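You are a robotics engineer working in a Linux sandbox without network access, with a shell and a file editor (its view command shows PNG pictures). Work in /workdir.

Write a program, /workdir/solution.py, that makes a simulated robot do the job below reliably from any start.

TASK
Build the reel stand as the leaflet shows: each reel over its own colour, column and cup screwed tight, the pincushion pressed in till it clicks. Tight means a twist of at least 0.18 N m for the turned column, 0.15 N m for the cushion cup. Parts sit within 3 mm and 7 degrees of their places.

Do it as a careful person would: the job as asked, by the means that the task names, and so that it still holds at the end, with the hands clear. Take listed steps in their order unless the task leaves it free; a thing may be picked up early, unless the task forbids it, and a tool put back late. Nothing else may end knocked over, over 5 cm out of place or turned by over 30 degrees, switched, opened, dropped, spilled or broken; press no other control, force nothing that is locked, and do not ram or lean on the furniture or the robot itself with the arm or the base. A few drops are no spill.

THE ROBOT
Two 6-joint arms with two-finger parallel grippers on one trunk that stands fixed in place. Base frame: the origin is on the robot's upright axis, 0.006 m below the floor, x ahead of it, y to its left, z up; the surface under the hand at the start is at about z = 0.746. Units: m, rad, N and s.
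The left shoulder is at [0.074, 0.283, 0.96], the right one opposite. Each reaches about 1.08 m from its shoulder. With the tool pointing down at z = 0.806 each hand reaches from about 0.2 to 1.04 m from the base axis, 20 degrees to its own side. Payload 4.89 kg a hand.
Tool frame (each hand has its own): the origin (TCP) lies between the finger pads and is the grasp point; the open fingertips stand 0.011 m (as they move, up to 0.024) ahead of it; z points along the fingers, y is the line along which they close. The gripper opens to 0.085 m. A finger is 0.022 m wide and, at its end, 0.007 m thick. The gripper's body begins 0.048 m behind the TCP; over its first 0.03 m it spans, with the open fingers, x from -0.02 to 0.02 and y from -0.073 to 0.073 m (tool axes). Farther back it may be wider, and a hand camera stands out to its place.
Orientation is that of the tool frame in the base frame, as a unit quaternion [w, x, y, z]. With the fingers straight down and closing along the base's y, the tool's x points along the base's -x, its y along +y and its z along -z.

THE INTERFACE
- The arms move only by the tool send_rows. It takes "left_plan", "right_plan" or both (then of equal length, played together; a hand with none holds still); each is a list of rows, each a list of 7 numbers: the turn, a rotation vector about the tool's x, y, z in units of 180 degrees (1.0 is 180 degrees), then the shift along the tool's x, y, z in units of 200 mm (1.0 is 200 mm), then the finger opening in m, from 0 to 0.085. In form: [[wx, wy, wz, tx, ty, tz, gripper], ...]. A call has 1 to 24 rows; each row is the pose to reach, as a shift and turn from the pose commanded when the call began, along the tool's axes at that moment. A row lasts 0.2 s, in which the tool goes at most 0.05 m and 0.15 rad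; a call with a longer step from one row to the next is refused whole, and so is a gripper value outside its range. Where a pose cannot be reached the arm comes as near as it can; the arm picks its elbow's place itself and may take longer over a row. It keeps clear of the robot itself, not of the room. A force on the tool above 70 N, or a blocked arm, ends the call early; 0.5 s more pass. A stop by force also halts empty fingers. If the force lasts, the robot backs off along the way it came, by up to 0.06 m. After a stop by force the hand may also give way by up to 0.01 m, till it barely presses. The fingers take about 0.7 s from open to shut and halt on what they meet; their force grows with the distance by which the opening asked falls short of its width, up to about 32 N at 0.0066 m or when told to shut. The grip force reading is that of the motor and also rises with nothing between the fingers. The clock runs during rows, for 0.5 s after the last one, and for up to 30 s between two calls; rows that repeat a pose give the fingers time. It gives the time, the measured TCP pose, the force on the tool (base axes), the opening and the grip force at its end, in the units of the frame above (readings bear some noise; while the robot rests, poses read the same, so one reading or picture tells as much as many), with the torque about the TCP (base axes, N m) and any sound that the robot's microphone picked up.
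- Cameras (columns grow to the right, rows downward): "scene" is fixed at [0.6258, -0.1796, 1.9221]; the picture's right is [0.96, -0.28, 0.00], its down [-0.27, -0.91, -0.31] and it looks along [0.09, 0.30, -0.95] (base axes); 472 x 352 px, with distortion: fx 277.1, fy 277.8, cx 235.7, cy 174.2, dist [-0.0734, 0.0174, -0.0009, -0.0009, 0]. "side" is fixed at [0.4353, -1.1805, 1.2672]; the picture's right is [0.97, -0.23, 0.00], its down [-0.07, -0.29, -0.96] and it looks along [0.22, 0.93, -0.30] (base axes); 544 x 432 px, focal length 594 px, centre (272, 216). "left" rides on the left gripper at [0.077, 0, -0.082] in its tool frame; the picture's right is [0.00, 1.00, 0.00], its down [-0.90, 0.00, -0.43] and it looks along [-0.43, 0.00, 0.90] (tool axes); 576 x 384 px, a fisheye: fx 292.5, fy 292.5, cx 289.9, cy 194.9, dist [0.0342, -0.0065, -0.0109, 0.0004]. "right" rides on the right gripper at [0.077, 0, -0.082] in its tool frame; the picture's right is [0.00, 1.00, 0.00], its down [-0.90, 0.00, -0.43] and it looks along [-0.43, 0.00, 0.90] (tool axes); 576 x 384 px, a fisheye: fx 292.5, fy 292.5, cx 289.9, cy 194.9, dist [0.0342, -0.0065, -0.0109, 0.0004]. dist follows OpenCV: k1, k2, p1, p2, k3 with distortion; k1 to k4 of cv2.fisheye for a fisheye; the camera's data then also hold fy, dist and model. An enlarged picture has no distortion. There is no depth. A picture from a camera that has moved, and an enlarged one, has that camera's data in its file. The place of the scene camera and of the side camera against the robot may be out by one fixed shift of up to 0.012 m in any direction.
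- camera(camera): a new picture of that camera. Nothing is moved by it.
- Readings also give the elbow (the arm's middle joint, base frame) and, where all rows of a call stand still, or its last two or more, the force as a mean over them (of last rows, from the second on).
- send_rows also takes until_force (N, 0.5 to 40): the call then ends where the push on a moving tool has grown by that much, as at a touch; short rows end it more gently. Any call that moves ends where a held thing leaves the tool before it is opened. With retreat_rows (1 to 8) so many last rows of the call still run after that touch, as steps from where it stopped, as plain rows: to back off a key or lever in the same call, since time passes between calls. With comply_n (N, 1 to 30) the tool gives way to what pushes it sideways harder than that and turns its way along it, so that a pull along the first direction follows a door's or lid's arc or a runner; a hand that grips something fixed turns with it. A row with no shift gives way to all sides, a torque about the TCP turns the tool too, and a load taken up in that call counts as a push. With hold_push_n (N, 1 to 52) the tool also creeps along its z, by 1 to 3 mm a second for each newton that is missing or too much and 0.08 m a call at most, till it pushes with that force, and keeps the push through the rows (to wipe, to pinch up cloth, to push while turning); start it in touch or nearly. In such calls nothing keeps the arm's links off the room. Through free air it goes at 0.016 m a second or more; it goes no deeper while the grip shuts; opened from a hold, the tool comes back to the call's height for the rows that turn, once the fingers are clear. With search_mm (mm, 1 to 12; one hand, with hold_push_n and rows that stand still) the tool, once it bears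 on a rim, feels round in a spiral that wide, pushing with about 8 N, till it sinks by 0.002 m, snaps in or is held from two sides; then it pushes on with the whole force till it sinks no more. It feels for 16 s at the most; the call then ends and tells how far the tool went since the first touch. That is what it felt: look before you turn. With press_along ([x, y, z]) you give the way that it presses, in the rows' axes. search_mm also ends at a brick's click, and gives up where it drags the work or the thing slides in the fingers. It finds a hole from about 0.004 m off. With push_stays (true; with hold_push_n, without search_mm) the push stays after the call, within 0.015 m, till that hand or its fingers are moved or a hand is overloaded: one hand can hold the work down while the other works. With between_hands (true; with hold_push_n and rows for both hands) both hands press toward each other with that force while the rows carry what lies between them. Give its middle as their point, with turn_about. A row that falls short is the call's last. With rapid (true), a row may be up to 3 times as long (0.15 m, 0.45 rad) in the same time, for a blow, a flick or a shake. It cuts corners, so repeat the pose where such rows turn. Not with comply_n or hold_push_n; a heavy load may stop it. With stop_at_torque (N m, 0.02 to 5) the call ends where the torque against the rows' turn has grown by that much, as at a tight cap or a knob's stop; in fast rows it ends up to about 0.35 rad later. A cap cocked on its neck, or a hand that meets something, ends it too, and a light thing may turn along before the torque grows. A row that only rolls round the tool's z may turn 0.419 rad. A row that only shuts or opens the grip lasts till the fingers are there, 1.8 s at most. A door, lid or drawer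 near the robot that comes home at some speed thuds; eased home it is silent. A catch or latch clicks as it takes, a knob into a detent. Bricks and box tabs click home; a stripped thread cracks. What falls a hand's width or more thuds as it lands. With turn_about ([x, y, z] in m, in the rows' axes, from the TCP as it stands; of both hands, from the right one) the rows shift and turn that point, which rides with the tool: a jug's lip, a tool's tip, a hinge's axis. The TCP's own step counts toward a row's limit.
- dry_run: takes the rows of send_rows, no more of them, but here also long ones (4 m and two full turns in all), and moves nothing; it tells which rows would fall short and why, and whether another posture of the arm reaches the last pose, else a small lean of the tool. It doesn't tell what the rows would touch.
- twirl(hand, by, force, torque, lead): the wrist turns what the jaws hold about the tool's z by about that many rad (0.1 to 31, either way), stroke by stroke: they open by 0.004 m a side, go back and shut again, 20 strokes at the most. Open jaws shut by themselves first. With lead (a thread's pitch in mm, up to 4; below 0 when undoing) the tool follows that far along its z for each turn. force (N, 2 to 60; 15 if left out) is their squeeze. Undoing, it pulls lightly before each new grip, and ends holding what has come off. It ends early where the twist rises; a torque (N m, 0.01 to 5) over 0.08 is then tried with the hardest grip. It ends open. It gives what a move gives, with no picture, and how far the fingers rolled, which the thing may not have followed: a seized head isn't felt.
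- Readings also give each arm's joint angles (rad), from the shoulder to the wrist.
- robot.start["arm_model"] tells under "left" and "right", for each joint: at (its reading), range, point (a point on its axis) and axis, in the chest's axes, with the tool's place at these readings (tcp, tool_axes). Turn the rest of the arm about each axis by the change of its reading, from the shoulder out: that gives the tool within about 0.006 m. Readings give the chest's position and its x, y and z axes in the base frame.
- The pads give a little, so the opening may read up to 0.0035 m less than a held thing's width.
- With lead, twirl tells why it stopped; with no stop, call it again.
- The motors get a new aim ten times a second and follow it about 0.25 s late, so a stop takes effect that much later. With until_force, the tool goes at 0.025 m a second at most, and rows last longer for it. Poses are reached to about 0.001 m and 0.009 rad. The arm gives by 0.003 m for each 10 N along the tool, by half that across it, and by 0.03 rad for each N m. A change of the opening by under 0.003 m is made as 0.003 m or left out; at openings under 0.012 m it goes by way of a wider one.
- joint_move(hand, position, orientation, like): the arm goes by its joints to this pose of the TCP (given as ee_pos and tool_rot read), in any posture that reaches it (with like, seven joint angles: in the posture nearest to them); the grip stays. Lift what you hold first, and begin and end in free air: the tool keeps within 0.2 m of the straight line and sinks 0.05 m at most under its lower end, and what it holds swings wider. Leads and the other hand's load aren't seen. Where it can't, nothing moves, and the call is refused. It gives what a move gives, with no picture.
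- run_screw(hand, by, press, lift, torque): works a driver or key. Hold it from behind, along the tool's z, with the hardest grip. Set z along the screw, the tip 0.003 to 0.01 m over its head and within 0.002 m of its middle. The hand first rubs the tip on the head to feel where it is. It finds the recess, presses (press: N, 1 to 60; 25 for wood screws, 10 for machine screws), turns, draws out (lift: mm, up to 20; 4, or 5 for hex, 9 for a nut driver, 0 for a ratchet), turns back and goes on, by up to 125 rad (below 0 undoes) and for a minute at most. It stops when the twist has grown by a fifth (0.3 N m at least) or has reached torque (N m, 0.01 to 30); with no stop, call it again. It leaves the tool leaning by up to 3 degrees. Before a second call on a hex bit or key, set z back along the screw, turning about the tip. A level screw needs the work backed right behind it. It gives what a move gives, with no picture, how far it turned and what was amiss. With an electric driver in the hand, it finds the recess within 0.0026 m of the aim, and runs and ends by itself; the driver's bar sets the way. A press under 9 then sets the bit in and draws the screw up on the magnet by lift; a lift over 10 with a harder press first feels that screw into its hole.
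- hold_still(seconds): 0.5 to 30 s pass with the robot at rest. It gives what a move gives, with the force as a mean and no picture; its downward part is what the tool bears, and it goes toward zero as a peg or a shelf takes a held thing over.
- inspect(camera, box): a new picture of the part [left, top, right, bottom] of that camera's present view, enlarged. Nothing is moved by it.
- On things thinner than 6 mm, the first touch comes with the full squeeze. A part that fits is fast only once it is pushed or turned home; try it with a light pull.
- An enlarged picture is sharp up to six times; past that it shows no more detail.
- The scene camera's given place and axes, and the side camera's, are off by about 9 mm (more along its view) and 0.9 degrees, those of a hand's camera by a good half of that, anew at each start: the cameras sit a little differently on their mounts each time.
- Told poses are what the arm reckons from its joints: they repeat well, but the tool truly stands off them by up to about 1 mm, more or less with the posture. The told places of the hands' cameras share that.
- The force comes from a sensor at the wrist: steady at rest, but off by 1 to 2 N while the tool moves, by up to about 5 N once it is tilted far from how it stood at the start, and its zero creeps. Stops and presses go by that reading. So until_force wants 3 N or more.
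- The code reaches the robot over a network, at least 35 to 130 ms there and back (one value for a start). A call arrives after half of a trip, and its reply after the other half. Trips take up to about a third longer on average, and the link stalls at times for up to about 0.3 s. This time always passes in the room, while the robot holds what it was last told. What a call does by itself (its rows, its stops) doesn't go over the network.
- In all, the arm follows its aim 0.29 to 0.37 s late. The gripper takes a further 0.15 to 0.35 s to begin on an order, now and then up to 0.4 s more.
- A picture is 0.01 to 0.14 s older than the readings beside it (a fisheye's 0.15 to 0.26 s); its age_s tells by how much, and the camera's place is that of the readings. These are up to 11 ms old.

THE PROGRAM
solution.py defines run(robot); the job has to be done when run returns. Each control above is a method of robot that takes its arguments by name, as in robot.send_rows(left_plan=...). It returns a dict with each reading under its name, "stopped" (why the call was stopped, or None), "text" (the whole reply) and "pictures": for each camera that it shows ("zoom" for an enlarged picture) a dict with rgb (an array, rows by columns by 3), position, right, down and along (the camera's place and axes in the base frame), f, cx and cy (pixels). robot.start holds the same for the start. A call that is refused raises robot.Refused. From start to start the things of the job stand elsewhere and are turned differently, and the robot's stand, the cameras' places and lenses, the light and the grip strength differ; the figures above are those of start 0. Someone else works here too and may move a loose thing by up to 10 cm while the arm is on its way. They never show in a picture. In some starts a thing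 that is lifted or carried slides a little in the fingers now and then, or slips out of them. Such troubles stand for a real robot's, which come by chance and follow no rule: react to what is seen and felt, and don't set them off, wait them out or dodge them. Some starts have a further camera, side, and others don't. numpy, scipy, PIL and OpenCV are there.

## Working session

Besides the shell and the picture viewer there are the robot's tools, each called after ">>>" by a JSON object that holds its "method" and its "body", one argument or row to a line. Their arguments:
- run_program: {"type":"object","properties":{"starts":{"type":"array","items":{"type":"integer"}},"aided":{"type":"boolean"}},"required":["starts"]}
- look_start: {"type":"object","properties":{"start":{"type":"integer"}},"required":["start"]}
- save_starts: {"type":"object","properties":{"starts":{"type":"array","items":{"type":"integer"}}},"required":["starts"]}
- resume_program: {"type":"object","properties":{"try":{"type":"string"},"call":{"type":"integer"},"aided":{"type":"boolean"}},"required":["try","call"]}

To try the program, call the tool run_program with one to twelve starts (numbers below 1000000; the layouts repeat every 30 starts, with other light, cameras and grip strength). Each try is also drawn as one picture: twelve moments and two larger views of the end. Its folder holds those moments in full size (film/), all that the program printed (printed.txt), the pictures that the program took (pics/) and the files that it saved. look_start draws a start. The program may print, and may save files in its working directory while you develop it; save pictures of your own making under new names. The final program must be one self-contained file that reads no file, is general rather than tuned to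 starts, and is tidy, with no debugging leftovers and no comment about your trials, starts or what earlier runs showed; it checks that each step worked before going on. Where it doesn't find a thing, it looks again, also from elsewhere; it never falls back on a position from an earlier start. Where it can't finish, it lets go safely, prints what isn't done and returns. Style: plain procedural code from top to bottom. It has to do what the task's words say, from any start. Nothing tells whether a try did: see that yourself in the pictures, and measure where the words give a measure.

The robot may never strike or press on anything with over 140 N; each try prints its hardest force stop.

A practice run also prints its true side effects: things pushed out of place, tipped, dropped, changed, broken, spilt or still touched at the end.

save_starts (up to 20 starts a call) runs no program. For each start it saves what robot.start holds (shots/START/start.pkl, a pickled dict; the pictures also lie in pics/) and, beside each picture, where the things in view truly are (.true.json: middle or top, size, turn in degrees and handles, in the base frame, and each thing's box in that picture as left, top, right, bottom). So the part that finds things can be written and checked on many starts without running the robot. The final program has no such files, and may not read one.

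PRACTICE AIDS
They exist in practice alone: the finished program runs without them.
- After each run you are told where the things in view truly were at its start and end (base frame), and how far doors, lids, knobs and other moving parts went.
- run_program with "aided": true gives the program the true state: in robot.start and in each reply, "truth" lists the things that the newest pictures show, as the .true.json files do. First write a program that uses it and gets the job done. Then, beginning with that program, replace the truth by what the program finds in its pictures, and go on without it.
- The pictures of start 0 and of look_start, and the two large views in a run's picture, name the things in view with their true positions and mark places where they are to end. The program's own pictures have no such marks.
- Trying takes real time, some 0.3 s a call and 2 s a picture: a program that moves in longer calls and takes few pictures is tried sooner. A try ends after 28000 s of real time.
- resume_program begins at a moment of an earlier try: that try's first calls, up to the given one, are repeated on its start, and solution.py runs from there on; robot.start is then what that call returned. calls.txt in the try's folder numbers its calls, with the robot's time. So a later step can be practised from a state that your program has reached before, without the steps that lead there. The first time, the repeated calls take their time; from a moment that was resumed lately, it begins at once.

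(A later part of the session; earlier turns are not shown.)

>>> {"method": "run_program", "body": {
  "starts": [120,122,123,125,126,129,133,135,139,143,146,149],
  "aided": true
}}

```text
start 120: the program ran to its end; ended at 151 s after 102 calls; force stops 0; side effects: none; picture: runs/015_start120/film.png
truly, at the start (base frame, m): iron foot middle [0.868, 0.067, 0.794], turned 41.0 degrees; brass washer middle [0.706, 0.289, 0.763], turned 89.0 degrees; reel tier middle [0.821, 0.394, 0.773], turned -82.0 degrees; button dish middle [0.601, 0.433, 0.755], turned 66.0 degrees; reel pin middle [0.891, -0.065, 0.787], turned -82.0 degrees; cotton reel middle [0.836, -0.2, 0.776], turned 166.0 degrees; reel pin middle [0.941, -0.058, 0.787], turned -82.0 degrees; cotton reel middle [0.763, -0.287, 0.776], turned 144.0 degrees; reel pin middle [0.898, -0.115, 0.787], turned -82.0 degrees; cotton reel middle [0.943, -0.297, 0.776], turned -80.0 degrees; reel pin middle [0.948, -0.108, 0.787], turned -82.0 degrees; cotton reel middle [0.766, -0.094, 0.776], turned 138.0 degrees; turned column middle [0.915, 0.188, 0.772], turned -91.0 degrees; cushion cup middle [0.692, 0.456, 0.777], turned 24.0 degrees; velvet pincushion middle [0.637, 0.185, 0.769], turned -36.0 degrees; grey work board middle [0.825, 0.082, 0.76], turned -82.0 degrees
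truly, at the end (base frame, m): iron foot middle [0.868, 0.067, 0.794], turned 41.0 degrees; brass washer middle [0.706, 0.289, 0.763], turned 89.0 degrees; reel tier middle [0.821, 0.394, 0.773], turned -82.0 degrees; button dish middle [0.601, 0.433, 0.755], turned 66.0 degrees; reel pin middle [0.891, -0.065, 0.787], turned -82.0 degrees; cotton reel middle [0.836, -0.2, 0.776], turned 166.0 degrees; reel pin middle [0.941, -0.058, 0.787], turned -82.0 degrees; cotton reel middle [0.763, -0.287, 0.776], turned 144.0 degrees; reel pin middle [0.898, -0.115, 0.787], turned -82.0 degrees; cotton reel middle [0.943, -0.297, 0.776], turned -80.0 degrees; reel pin middle [0.948, -0.108, 0.787], turned -82.0 degrees; cotton reel middle [0.766, -0.094, 0.776], turned 138.0 degrees; turned column middle [0.915, 0.188, 0.772], turned -91.0 degrees; cushion cup middle [0.692, 0.456, 0.777], turned 24.0 degrees; velvet pincushion middle [0.637, 0.185, 0.769], turned -36.0 degrees; grey work board middle [0.825, 0.082, 0.76], turned -82.0 degrees
0.85 llllllllll [5, 5] 22222222222222

start 122: the program ran to its end; ended at 152 s after 103 calls; force stops 0; side effects: none; picture: runs/015_start122/film.png
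truly, at the start (base frame, m): iron foot middle [0.616, 0.08, 0.792], turned -133.0 degrees; brass washer middle [0.755, 0.224, 0.76], turned -115.0 degrees; reel tier middle [0.704, 0.511, 0.767], turned 103.0 degrees; button dish middle [0.604, 0.365, 0.762], turned -131.0 degrees; reel pin middle [0.805, -0.088, 0.785], turned -87.0 degrees; cotton reel middle [0.763, -0.217, 0.773], turned -97.0 degrees; reel pin middle [0.855, -0.085, 0.785], turned -87.0 degrees; cotton reel middle [0.932, -0.136, 0.763], turned 83.0 degrees; reel pin middle [0.808, -0.138, 0.785], turned -87.0 degrees; cotton reel middle [0.728, -0.164, 0.773], turned -32.0 degrees; reel pin middle [0.858, -0.135, 0.785], turned -87.0 degrees; cotton reel middle [0.846, -0.044, 0.773], turned 94.0 degrees; turned column middle [0.586, 0.27, 0.764], turned -124.0 degrees; cushion cup middle [0.559, 0.48, 0.764], turned 173.0 degrees; velvet pincushion middle [0.711, -0.428, 0.764], turned 149.0 degrees; grey work board middle [0.751, 0.064, 0.757], turned -87.0 degrees
truly, at the end (base frame, m): iron foot middle [0.616, 0.08, 0.792], turned -133.0 degrees; brass washer middle [0.755, 0.224, 0.76], turned -115.0 degrees; reel tier middle [0.704, 0.511, 0.767], turned 103.0 degrees; button dish middle [0.604, 0.365, 0.762], turned -131.0 degrees; reel pin middle [0.805, -0.088, 0.785], turned -87.0 degrees; cotton reel middle [0.763, -0.217, 0.773], turned -97.0 degrees; reel pin middle [0.855, -0.085, 0.785], turned -87.0 degrees; cotton reel middle [0.932, -0.136, 0.763], turned 83.0 degrees; reel pin middle [0.808, -0.138, 0.785], turned -87.0 degrees; cotton reel middle [0.728, -0.164, 0.773], turned -32.0 degrees; reel pin middle [0.858, -0.135, 0.785], turned -87.0 degrees; cotton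 reel middle [0.846, -0.044, 0.773], turned 94.0 degrees; turned column middle [0.586, 0.27, 0.764], turned -124.0 degrees; cushion cup middle [0.559, 0.48, 0.764], turned 173.0 degrees; velvet pincushion middle [0.711, -0.428, 0.764], turned 149.0 degrees; right trainer middle [0.853, 0.879, 0.792], turned 2.0 degrees
0.85 llllllllll [5, 5] 22222222222222

start 123: the program ran to its end; ended at 153 s after 102 calls; force stops 0; side effects: none; picture: runs/015_start123/film.png
truly, at the start (base frame, m): iron foot middle [0.63, -0.119, 0.786], turned 169.0 degrees; brass washer middle [0.666, 0.011, 0.756], turned 86.0 degrees; reel tier middle [0.889, 0.179, 0.766], turned 63.0 degrees; button dish middle [0.899, 0.033, 0.758], turned 87.0 degrees; reel pin middle [0.784, -0.352, 0.781], turned -99.0 degrees; cotton reel middle [0.751, -0.575, 0.769], turned -1.0 degrees; reel pin middle [0.834, -0.36, 0.781], turned -99.0 degrees; cotton reel middle [0.884, -0.268, 0.769], turned 57.0 degrees; reel pin middle [0.776, -0.401, 0.781], turned -99.0 degrees; cotton reel middle [0.665, -0.588, 0.769], turned 102.0 degrees; reel pin middle [0.826, -0.409, 0.781], turned -99.0 degrees; cotton reel middle [0.726, -0.383, 0.769], turned -71.0 degrees; turned column middle [0.899, -0.157, 0.765], turned -173.0 degrees; cushion cup middle [0.637, 0.125, 0.76], turned -23.0 degrees; velvet pincushion middle [0.659, -0.3, 0.77], turned -27.0 degrees; grey work board middle [0.765, -0.191, 0.753], turned -99.0 degrees
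truly, at the end (base frame, m): iron foot middle [0.63, -0.119, 0.786], turned 169.0 degrees; brass washer middle [0.666, 0.011, 0.756], turned 86.0 degrees; reel tier middle [0.889, 0.179, 0.766], turned 63.0 degrees; button dish middle [0.899, 0.033, 0.758], turned 87.0 degrees; reel pin middle [0.784, -0.352, 0.781], turned -99.0 degrees; cotton reel middle [0.751, -0.575, 0.769], turned -1.0 degrees; reel pin middle [0.834, -0.36, 0.781], turned -99.0 degrees; cotton reel middle [0.884, -0.268, 0.769], turned 57.0 degrees; reel pin middle [0.776, -0.401, 0.781], turned -99.0 degrees; cotton reel middle [0.665, -0.588, 0.769], turned 102.0 degrees; reel pin middle [0.826, -0.409, 0.781], turned -99.0 degrees; cotton reel middle [0.726, -0.383, 0.769], turned -71.0 degrees; turned column middle [0.899, -0.157, 0.765], turned -173.0 degrees; cushion cup middle [0.637, 0.125, 0.76], turned -23.0 degrees; velvet pincushion middle [0.659, -0.3, 0.77], turned -27.0 degrees; green shorts middle [1.048, -0.115, 0.774], its own corners (two of the hem, then the upper outer ends) [[1.089, -0.162, 0.743], [1.087, -0.051, 0.743], [1.112, -0.038, 0.767], [1.131, -0.172, 0.746]], the middle of its top edge [1.07, -0.032, 0.787], 20% lying open
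0.76 llllllllll [5, 5] 22222222222222

start 125: the program ran to its end; ended at 149 s after 102 calls; force stops 0; side effects: none; picture: runs/015_start125/film.png
truly, at the start (base frame, m): iron foot middle [0.703, -0.084, 0.781], turned 70.0 degrees; brass washer middle [0.834, 0.151, 0.75], turned -54.0 degrees; reel tier middle [0.888, 0.27, 0.759], turned -98.0 degrees; button dish middle [0.749, 0.387, 0.752], turned -61.0 degrees; reel pin middle [0.831, -0.192, 0.774], turned -98.0 degrees; cotton reel middle [0.749, -0.388, 0.762], turned -40.0 degrees; reel pin middle [0.88, -0.199, 0.774], turned -98.0 degrees; cotton reel middle [0.642, -0.339, 0.762], turned 5.0 degrees; reel pin middle [0.824, -0.242, 0.774], turned -98.0 degrees; cotton reel middle [0.593, -0.394, 0.75], turned 81.0 degrees; reel pin middle [0.874, -0.248, 0.774], turned -98.0 degrees; cotton reel middle [0.946, -0.276, 0.753], turned 100.0 degrees; turned column middle [0.942, -0.182, 0.749], turned -16.0 degrees; cushion cup middle [0.675, 0.314, 0.753], turned -47.0 degrees; velvet pincushion middle [0.8, -0.316, 0.763], turned 35.0 degrees; grey work board middle [0.807, -0.032, 0.746], turned -98.0 degrees
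truly, at the end (base frame, m): iron foot middle [0.703, -0.084, 0.781], turned 70.0 degrees; brass washer middle [0.834, 0.151, 0.75], turned -54.0 degrees; reel tier middle [0.888, 0.27, 0.759], turned -98.0 degrees; button dish middle [0.749, 0.387, 0.752], turned -61.0 degrees; reel pin middle [0.831, -0.192, 0.774], turned -98.0 degrees; cotton reel middle [0.749, -0.388, 0.762], turned -40.0 degrees; reel pin middle [0.88, -0.199, 0.774], turned -98.0 degrees; cotton reel middle [0.642, -0.339, 0.762], turned 5.0 degrees; reel pin middle [0.824, -0.242, 0.774], turned -98.0 degrees; cotton reel middle [0.593, -0.394, 0.75], turned 81.0 degrees; reel pin middle [0.874, -0.248, 0.774], turned -98.0 degrees; cotton reel middle [0.946, -0.276, 0.753], turned 100.0 degrees; turned column middle [0.942, -0.182, 0.749], turned -16.0 degrees; cushion cup middle [0.675, 0.314, 0.753], turned -47.0 degrees; velvet pincushion middle [0.8, -0.316, 0.763], turned 35.0 degrees; grey work board middle [0.807, -0.032, 0.746], turned -98.0 degrees
0.9 llllllllll [5, 5] 22222222222222

start 126: the program ran to its end; ended at 159 s after 101 calls; force stops 0; side effects: none; picture: runs/015_start126/film.png
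truly, at the start (base frame, m): iron foot middle [0.694, 0.328, 0.788], turned 95.0 degrees; brass washer middle [0.575, 0.539, 0.756], turned 21.0 degrees; reel tier middle [0.58, 0.764, 0.766], turned 32.0 degrees; button dish middle [0.408, 0.575, 0.748], turned -60.0 degrees; reel pin middle [0.855, 0.301, 0.781], turned -56.0 degrees; cotton reel middle [0.905, 0.027, 0.769], turned -148.0 degrees; reel pin middle [0.897, 0.328, 0.781], turned -56.0 degrees; cotton reel middle [0.878, 0.074, 0.769], turned -84.0 degrees; reel pin middle [0.883, 0.259, 0.781], turned -56.0 degrees; cotton reel middle [0.727, 0.214, 0.769], turned -136.0 degrees; reel pin middle [0.925, 0.287, 0.781], turned -56.0 degrees; cotton reel middle [0.939, 0.105, 0.769], turned -73.0 degrees; turned column middle [0.755, 0.559, 0.765], turned -106.0 degrees; cushion cup middle [0.412, 0.695, 0.77], turned 108.0 degrees; velvet pincushion middle [0.714, 0.12, 0.763], turned -3.0 degrees; grey work board middle [0.732, 0.404, 0.753], turned -56.0 degrees
truly, at the end (base frame, m): iron foot middle [0.694, 0.328, 0.788], turned 95.0 degrees; brass washer middle [0.575, 0.539, 0.756], turned 21.0 degrees; reel tier middle [0.58, 0.764, 0.766], turned 32.0 degrees; button dish middle [0.408, 0.575, 0.748], turned -60.0 degrees; reel pin middle [0.855, 0.301, 0.781], turned -56.0 degrees; cotton reel middle [0.905, 0.027, 0.769], turned -148.0 degrees; reel pin middle [0.897, 0.328, 0.781], turned -56.0 degrees; cotton reel middle [0.878, 0.074, 0.769], turned -84.0 degrees; reel pin middle [0.883, 0.259, 0.781], turned -56.0 degrees; cotton reel middle [0.727, 0.214, 0.769], turned -136.0 degrees; reel pin middle [0.925, 0.287, 0.781], turned -56.0 degrees; cotton reel middle [0.939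, 0.105, 0.769], turned -73.0 degrees; turned column middle [0.755, 0.559, 0.765], turned -106.0 degrees; cushion cup middle [0.412, 0.695, 0.77], turned 108.0 degrees; velvet pincushion middle [0.714, 0.12, 0.763], turned -3.0 degrees; green shorts middle [0.886, 0.653, 0.774], its own corners (two of the hem, then the upper outer ends) [[0.949, 0.647, 0.743], [0.871, 0.727, 0.743], [0.881, 0.754, 0.767], [0.986, 0.669, 0.746]], the middle of its top edge [0.846, 0.729, 0.787], 20% lying open
0.74 llllllllll [5, 5] 22222222222222

start 129: the program ran to its end; ended at 162 s after 102 calls; force stops 0; side effects: none; picture: runs/015_start129/film.png
truly, at the start (base frame, m): iron foot middle [0.781, 0.295, 0.786], turned 101.0 degrees; brass washer middle [0.714, 0.41, 0.755], turned -83.0 degrees; reel tier middle [0.722, 0.576, 0.764], turned -77.0 degrees; button dish middle [0.489, 0.617, 0.747], turned -66.0 degrees; reel pin middle [0.832, 0.125, 0.779], turned -77.0 degrees; cotton reel middle [0.962, 0.048, 0.755], turned -79.0 degrees; reel pin middle [0.881, 0.136, 0.779], turned -77.0 degrees; cotton reel middle [0.883, 0.037, 0.767], turned -5.0 degrees; reel pin middle [0.843, 0.076, 0.779], turned -77.0 degrees; cotton reel middle [0.836, -0.102, 0.767], turned 113.0 degrees; reel pin middle [0.892, 0.087, 0.779], turned -77.0 degrees; cotton reel middle [0.775, -0.111, 0.767], turned 135.0 degrees; turned column middle [0.926, 0.197, 0.76], turned -89.0 degrees; cushion cup middle [0.672, 0.69, 0.758], turned -74.0 degrees; velvet pincushion middle [0.661, -0.088, 0.761], turned 106.0 degrees; grey work board middle [0.753, 0.265, 0.751], turned -77.0 degrees
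truly, at the end (base frame, m): iron foot middle [0.781, 0.295, 0.786], turned 101.0 degrees; brass washer middle [0.714, 0.41, 0.755], turned -83.0 degrees; reel tier middle [0.722, 0.576, 0.764], turned -77.0 degrees; button dish middle [0.489, 0.617, 0.747], turned -66.0 degrees; reel pin middle [0.832, 0.125, 0.779], turned -77.0 degrees; cotton reel middle [0.962, 0.048, 0.755], turned -79.0 degrees; reel pin middle [0.881, 0.136, 0.779], turned -77.0 degrees; cotton reel middle [0.883, 0.037, 0.767], turned -5.0 degrees; reel pin middle [0.843, 0.076, 0.779], turned -77.0 degrees; cotton reel middle [0.836, -0.102, 0.767], turned 113.0 degrees; reel pin middle [0.892, 0.087, 0.779], turned -77.0 degrees; cotton reel middle [0.775, -0.111, 0.767], turned 135.0 degrees; turned column middle [0.926, 0.197, 0.76], turned -89.0 degrees; cushion cup middle [0.672, 0.69, 0.758], turned -74.0 degrees; velvet pincushion middle [0.661, -0.088, 0.761], turned 106.0 degrees; right trainer middle [0.714, 1.086, 0.786], turned 11.0 degrees
0.97 llllllllll [5, 5] 22222222222222

start 133: the program ran to its end; ended at 156 s after 102 calls; force stops 0; side effects: none; picture: runs/015_start133/film.png
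truly, at the start (base frame, m): iron foot middle [0.69, 0.077, 0.79], turned -3.0 degrees; brass washer middle [0.589, -0.065, 0.754], turned 69.0 degrees; reel tier middle [0.867, 0.394, 0.768], turned 72.0 degrees; button dish middle [0.667, 0.366, 0.756], turned -135.0 degrees; reel pin middle [0.77, -0.138, 0.783], turned -101.0 degrees; cotton reel middle [0.62, -0.125, 0.771], turned 140.0 degrees; reel pin middle [0.819, -0.148, 0.783], turned -101.0 degrees; cotton reel middle [0.618, -0.208, 0.771], turned -87.0 degrees; reel pin middle [0.76, -0.187, 0.783], turned -101.0 degrees; cotton reel middle [0.622, -0.372, 0.771], turned -80.0 degrees; reel pin middle [0.809, -0.197, 0.783], turned -101.0 degrees; cotton reel middle [0.755, -0.09, 0.771], turned -77.0 degrees; turned column middle [0.757, 0.178, 0.768], turned -52.0 degrees; cushion cup middle [0.753, 0.47, 0.762], turned 92.0 degrees; velvet pincushion middle [0.527, -0.247, 0.765], turned 27.0 degrees; grey work board middle [0.756, 0.023, 0.755], turned -101.0 degrees
truly, at the end (base frame, m): iron foot middle [0.69, 0.077, 0.79], turned -3.0 degrees; brass washer middle [0.589, -0.065, 0.754], turned 69.0 degrees; reel tier middle [0.867, 0.394, 0.768], turned 72.0 degrees; button dish middle [0.667, 0.366, 0.756], turned -135.0 degrees; reel pin middle [0.77, -0.138, 0.783], turned -101.0 degrees; cotton reel middle [0.62, -0.125, 0.771], turned 140.0 degrees; reel pin middle [0.819, -0.148, 0.783], turned -101.0 degrees; cotton reel middle [0.618, -0.208, 0.771], turned -87.0 degrees; reel pin middle [0.76, -0.187, 0.783], turned -101.0 degrees; cotton reel middle [0.622, -0.372, 0.771], turned -80.0 degrees; reel pin middle [0.809, -0.197, 0.783], turned -101.0 degrees; cotton reel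 middle [0.755, -0.09, 0.771], turned -77.0 degrees; turned column middle [0.757, 0.178, 0.768], turned -52.0 degrees; cushion cup middle [0.753, 0.47, 0.762], turned 92.0 degrees; velvet pincushion middle [0.527, -0.247, 0.765], turned 27.0 degrees; grey work board middle [0.756, 0.023, 0.755], turned -101.0 degrees
0.74 llllllllll [5, 5] 22222222222222

start 135: the program ran to its end; ended at 153 s after 101 calls; force stops 0; side effects: none; picture: runs/015_start135/film.png
truly, at the start (base frame, m): iron foot middle [0.818, -0.11, 0.784], turned 138.0 degrees; brass washer middle [0.649, 0.133, 0.751], turned 77.0 degrees; reel tier middle [0.845, 0.294, 0.762], turned -79.0 degrees; button dish middle [0.705, 0.318, 0.755], turned 82.0 degrees; reel pin middle [0.822, -0.231, 0.777], turned -92.0 degrees; cotton reel middle [0.764, -0.254, 0.765], turned -143.0 degrees; reel pin middle [0.872, -0.233, 0.777], turned -92.0 degrees; cotton reel middle [0.84, -0.403, 0.765], turned -80.0 degrees; reel pin middle [0.821, -0.281, 0.777], turned -92.0 degrees; cotton reel middle [0.623, -0.291, 0.755], turned -175.0 degrees; reel pin middle [0.871, -0.283, 0.777], turned -92.0 degrees; cotton reel middle [0.629, -0.182, 0.755], turned -25.0 degrees; turned column middle [0.909, 0.069, 0.762], turned -135.0 degrees; cushion cup middle [0.619, 0.291, 0.756], turned -3.0 degrees; velvet pincushion middle [0.564, -0.457, 0.756], turned 76.0 degrees; grey work board middle [0.782, -0.075, 0.749], turned -92.0 degrees
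truly, at the end (base frame, m): iron foot middle [0.818, -0.11, 0.784], turned 138.0 degrees; brass washer middle [0.649, 0.133, 0.751], turned 77.0 degrees; reel tier middle [0.845, 0.294, 0.762], turned -79.0 degrees; button dish middle [0.705, 0.318, 0.755], turned 82.0 degrees; reel pin middle [0.822, -0.231, 0.777], turned -92.0 degrees; cotton reel middle [0.764, -0.254, 0.765], turned -143.0 degrees; reel pin middle [0.872, -0.233, 0.777], turned -92.0 degrees; cotton reel middle [0.84, -0.403, 0.765], turned -80.0 degrees; reel pin middle [0.821, -0.281, 0.777], turned -92.0 degrees; cotton reel middle [0.623, -0.291, 0.755], turned -175.0 degrees; reel pin middle [0.871, -0.283, 0.777], turned -92.0 degrees; cotton reel middle [0.629, -0.182, 0.755], turned -25.0 degrees; turned column middle [0.909, 0.069, 0.762], turned -135.0 degrees; cushion cup middle [0.619, 0.291, 0.756], turned -3.0 degrees; velvet pincushion middle [0.564, -0.457, 0.756], turned 76.0 degrees; grey work board middle [0.782, -0.075, 0.749], turned -92.0 degrees
0.78 llllllllll [5, 5] 22222222222222

start 139: the program ran to its end; ended at 169 s after 110 calls; force stops 3, the hardest at 102 N; side effects: none; picture: runs/015_start139/film.png
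truly, at the start (base frame, m): iron foot middle [0.649, -0.158, 0.792], turned -29.0 degrees; brass washer middle [0.796, -0.113, 0.761], turned -58.0 degrees; reel tier middle [0.666, 0.172, 0.769], turned -22.0 degrees; button dish middle [0.814, -0.029, 0.763], turned 81.0 degrees; reel pin middle [0.717, -0.442, 0.785], turned -104.0 degrees; cotton reel middle [0.676, -0.657, 0.774], turned -61.0 degrees; reel pin middle [0.765, -0.454, 0.785], turned -104.0 degrees; cotton reel middle [0.621, -0.626, 0.774], turned -133.0 degrees; reel pin middle [0.705, -0.49, 0.785], turned -104.0 degrees; cotton reel middle [0.593, -0.673, 0.774], turned 60.0 degrees; reel pin middle [0.753, -0.502, 0.785], turned -104.0 degrees; cotton reel middle [0.633, -0.449, 0.774], turned 128.0 degrees; turned column middle [0.809, -0.184, 0.77], turned 90.0 degrees; cushion cup middle [0.817, 0.159, 0.764], turned -38.0 degrees; velvet pincushion middle [0.541, -0.425, 0.774], turned 105.0 degrees; folded blue top middle [0.841, -0.788, 0.786], turned -103.0 degrees
truly, at the end (base frame, m): iron foot middle [0.649, -0.158, 0.792], turned -29.0 degrees; brass washer middle [0.796, -0.113, 0.761], turned -58.0 degrees; reel tier middle [0.666, 0.172, 0.769], turned -22.0 degrees; button dish middle [0.814, -0.029, 0.763], turned 81.0 degrees; reel pin middle [0.717, -0.442, 0.785], turned -104.0 degrees; cotton reel middle [0.676, -0.657, 0.774], turned -61.0 degrees; reel pin middle [0.765, -0.454, 0.785], turned -104.0 degrees; cotton reel middle [0.621, -0.626, 0.774], turned -133.0 degrees; reel pin middle [0.705, -0.49, 0.785], turned -104.0 degrees; cotton reel middle [0.593, -0.673, 0.774], turned 60.0 degrees; reel pin middle [0.753, -0.502, 0.785], turned -104.0 degrees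; cotton reel middle [0.633, -0.449, 0.774], turned 128.0 degrees; turned column middle [0.809, -0.184, 0.77], turned 90.0 degrees; cushion cup middle [0.817, 0.159, 0.764], turned -38.0 degrees; velvet pincushion middle [0.541, -0.425, 0.774], turned 105.0 degrees; folded blue top middle [0.841, -0.788, 0.786], turned -103.0 degrees
0.86 llllllllrr [5, 5] 22222222222222

start 143: the program ran to its end; ended at 155 s after 104 calls; force stops 0; side effects: none; picture: runs/015_start143/film.png
truly, at the start (base frame, m): iron foot middle [0.649, 0.336, 0.777], turned 31.0 degrees; brass washer middle [0.791, 0.473, 0.746], turned -157.0 degrees; reel tier middle [0.55, 0.744, 0.755], turned 22.0 degrees; button dish middle [0.462, 0.566, 0.748], turned 111.0 degrees; reel pin middle [0.835, 0.289, 0.77], turned -58.0 degrees; cotton reel middle [0.649, 0.213, 0.752], turned -175.0 degrees; reel pin middle [0.877, 0.316, 0.77], turned -58.0 degrees; cotton reel middle [0.721, 0.198, 0.758], turned 127.0 degrees; reel pin middle [0.862, 0.247, 0.77], turned -58.0 degrees; cotton reel middle [0.895, 0.086, 0.758], turned 8.0 degrees; reel pin middle [0.904, 0.274, 0.77], turned -58.0 degrees; cotton reel middle [0.891, 0.02, 0.758], turned -40.0 degrees; turned column middle [0.763, 0.545, 0.754], turned -23.0 degrees; cushion cup middle [0.672, 0.665, 0.759], turned 60.0 degrees; velvet pincushion middle [0.806, 0.038, 0.759], turned 42.0 degrees
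truly, at the end (base frame, m): iron foot middle [0.649, 0.336, 0.777], turned 31.0 degrees; brass washer middle [0.791, 0.473, 0.746], turned -157.0 degrees; reel tier middle [0.55, 0.744, 0.755], turned 22.0 degrees; button dish middle [0.462, 0.566, 0.748], turned 111.0 degrees; reel pin middle [0.835, 0.289, 0.77], turned -58.0 degrees; cotton reel middle [0.649, 0.213, 0.752], turned -175.0 degrees; reel pin middle [0.877, 0.316, 0.77], turned -58.0 degrees; cotton reel middle [0.721, 0.198, 0.758], turned 127.0 degrees; reel pin middle [0.862, 0.247, 0.77], turned -58.0 degrees; cotton reel middle [0.895, 0.086, 0.758], turned 8.0 degrees; reel pin middle [0.904, 0.274, 0.77], turned -58.0 degrees; cotton reel middle [0.891, 0.02, 0.758], turned -40.0 degrees; turned column middle [0.763, 0.545, 0.754], turned -23.0 degrees; cushion cup middle [0.672, 0.665, 0.759], turned 60.0 degrees; velvet pincushion middle [0.806, 0.038, 0.759], turned 42.0 degrees; green shorts middle [0.881, 0.634, 0.763], its own corners (two of the hem, then the upper outer ends) [[0.944, 0.627, 0.732], [0.868, 0.708, 0.732], [0.878, 0.735, 0.757], [0.981, 0.647, 0.736]], the middle of its top edge [0.843, 0.711, 0.776], 20% lying open
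0.68 llllllllll [5, 5] 22222222222222

start 146: the program ran to its end; ended at 146 s after 101 calls; force stops 0; side effects: none; picture: runs/015_start146/film.png
truly, at the start (base frame, m): iron foot middle [0.704, -0.121, 0.777], turned 151.0 degrees; brass washer middle [0.647, 0.078, 0.744], turned -73.0 degrees; reel tier middle [0.873, 0.215, 0.756], turned 164.0 degrees; button dish middle [0.71, 0.17, 0.748], turned 102.0 degrees; reel pin middle [0.756, -0.259, 0.77], turned -103.0 degrees; cotton reel middle [0.581, -0.469, 0.759], turned -141.0 degrees; reel pin middle [0.805, -0.271, 0.77], turned -103.0 degrees; cotton reel middle [0.707, -0.252, 0.759], turned 166.0 degrees; reel pin middle [0.744, -0.308, 0.77], turned -103.0 degrees; cotton reel middle [0.677, -0.369, 0.759], turned 120.0 degrees; reel pin middle [0.793, -0.32, 0.77], turned -103.0 degrees; cotton reel middle [0.71, -0.555, 0.746], turned -17.0 degrees; turned column middle [0.869, 0.093, 0.755], turned 30.0 degrees; cushion cup middle [0.711, 0.372, 0.749], turned 30.0 degrees; velvet pincushion middle [0.556, -0.36, 0.759], turned -136.0 degrees; grey work board middle [0.748, -0.098, 0.743], turned -103.0 degrees
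truly, at the end (base frame, m): iron foot middle [0.704, -0.121, 0.777], turned 151.0 degrees; brass washer middle [0.647, 0.078, 0.744], turned -73.0 degrees; reel tier middle [0.873, 0.215, 0.756], turned 164.0 degrees; button dish middle [0.71, 0.17, 0.748], turned 102.0 degrees; reel pin middle [0.756, -0.259, 0.77], turned -103.0 degrees; cotton reel middle [0.581, -0.469, 0.759], turned -141.0 degrees; reel pin middle [0.805, -0.271, 0.77], turned -103.0 degrees; cotton reel middle [0.707, -0.252, 0.759], turned 166.0 degrees; reel pin middle [0.744, -0.308, 0.77], turned -103.0 degrees; cotton reel middle [0.641, -0.331, 0.759], turned 121.0 degrees; reel pin middle [0.793, -0.32, 0.77], turned -103.0 degrees; cotton reel middle [0.71, -0.555, 0.746], turned -17.0 degrees; turned column middle [0.869, 0.093, 0.755], turned 34.0 degrees; cushion cup middle [0.711, 0.372, 0.749], turned 30.0 degrees; velvet pincushion middle [0.556, -0.36, 0.759], turned -136.0 degrees; right trainer middle [1.08, 0.654, 0.778], turned -15.0 degrees
0.86 llllllllll [5, 5] 22222222222222

start 149: the program ran to its end; ended at 155 s after 102 calls; force stops 0; side effects: none; picture: runs/015_start149/film.png
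truly, at the start (base frame, m): iron foot middle [0.493, 0.116, 0.783], turned 67.0 degrees; brass washer middle [0.731, 0.246, 0.753], turned 103.0 degrees; reel tier middle [0.796, 0.405, 0.763], turned 76.0 degrees; button dish middle [0.611, 0.381, 0.755], turned 49.0 degrees; reel pin middle [0.637, -0.088, 0.778], turned -105.0 degrees; cotton reel middle [0.552, -0.229, 0.766], turned -154.0 degrees; reel pin middle [0.685, -0.101, 0.778], turned -105.0 degrees; cotton reel middle [0.403, -0.319, 0.76], turned 91.0 degrees; reel pin middle [0.624, -0.137, 0.778], turned -105.0 degrees; cotton reel middle [0.58, -0.382, 0.754], turned -14.0 degrees; reel pin middle [0.673, -0.149, 0.778], turned -105.0 degrees; cotton reel middle [0.734, -0.209, 0.754], turned 72.0 degrees; turned column middle [0.822, 0.198, 0.757], turned 5.0 degrees; cushion cup middle [0.687, 0.516, 0.757], turned 136.0 degrees; velvet pincushion middle [0.508, -0.312, 0.767], turned -19.0 degrees; folded blue top middle [0.758, -0.435, 0.778], turned -103.0 degrees
truly, at the end (base frame, m): iron foot middle [0.493, 0.116, 0.783], turned 67.0 degrees; brass washer middle [0.731, 0.246, 0.753], turned 103.0 degrees; reel tier middle [0.796, 0.405, 0.763], turned 76.0 degrees; button dish middle [0.611, 0.381, 0.755], turned 49.0 degrees; reel pin middle [0.637, -0.088, 0.778], turned -105.0 degrees; cotton reel middle [0.552, -0.229, 0.766], turned -154.0 degrees; reel pin middle [0.685, -0.101, 0.778], turned -105.0 degrees; cotton reel middle [0.403, -0.319, 0.76], turned 91.0 degrees; reel pin middle [0.624, -0.137, 0.778], turned -105.0 degrees; cotton reel middle [0.58, -0.382, 0.754], turned -14.0 degrees; reel pin middle [0.673, -0.149, 0.778], turned -105.0 degrees; cotton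 reel middle [0.734, -0.209, 0.754], turned 72.0 degrees; turned column middle [0.822, 0.198, 0.757], turned 5.0 degrees; cushion cup middle [0.687, 0.516, 0.757], turned 136.0 degrees; velvet pincushion middle [0.576, -0.298, 0.767], turned -23.0 degrees; right trainer middle [0.979, 0.818, 0.785], turned -16.0 degrees
0.84 llllllllll [5, 5] 22222222222222
```

```bash
cd /workdir; cut -c1-420 runs/015_start139/log.txt; ls runs/015_start139/film
```

```text
[21 28]     send_rows {} p [ 470.7 -467.7 1020.6] F [-0.1 -0.3  0.3] T [0.03, -0.05, -0.04] o 0.0852 0.0 STOP stopped in row 7 (right hand): the force on the tool passed its limit at 86 N (the readings are from after the stop) (hand on the other arm); the commanded pose is now the measured one
[22 30]     send_rows {} p [ 447.1 -478.9  996.1] F [-0.1 -0.2 -0.2] T [0.0, -0.01, -0.05] o 0.0852 0.0 STOP left hand out of reach, approached as far as the arm can: row 6 (row 6: the arm would meet the other arm; short by 0.005 m and 0.087 rad) | stopped in row 7 (left hand): the force on the tool passed its limit at 102 N (the readings are from after the stop) (hand on the other arm); the commanded pose is now the
[24 34]     send_rows {} p [ 438.1 -459.3 1002.9] F [21.2 -8.4 18.9] T [1.29, 3.03, -0.34] o 0.0852 0.0 STOP stopped in row 8 (right hand): the force on the tool passed its limit at 79 N (the readings are from after the stop) (hand on the other arm); the commanded pose is now the measured one
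00_0s.png
01_6s.png
02_24s.png
03_36s.png
04_53s.png
05_74s.png
06_85s.png
07_102s.png
08_117s.png
09_133s.png
10_160s.png
11_169s.png
```

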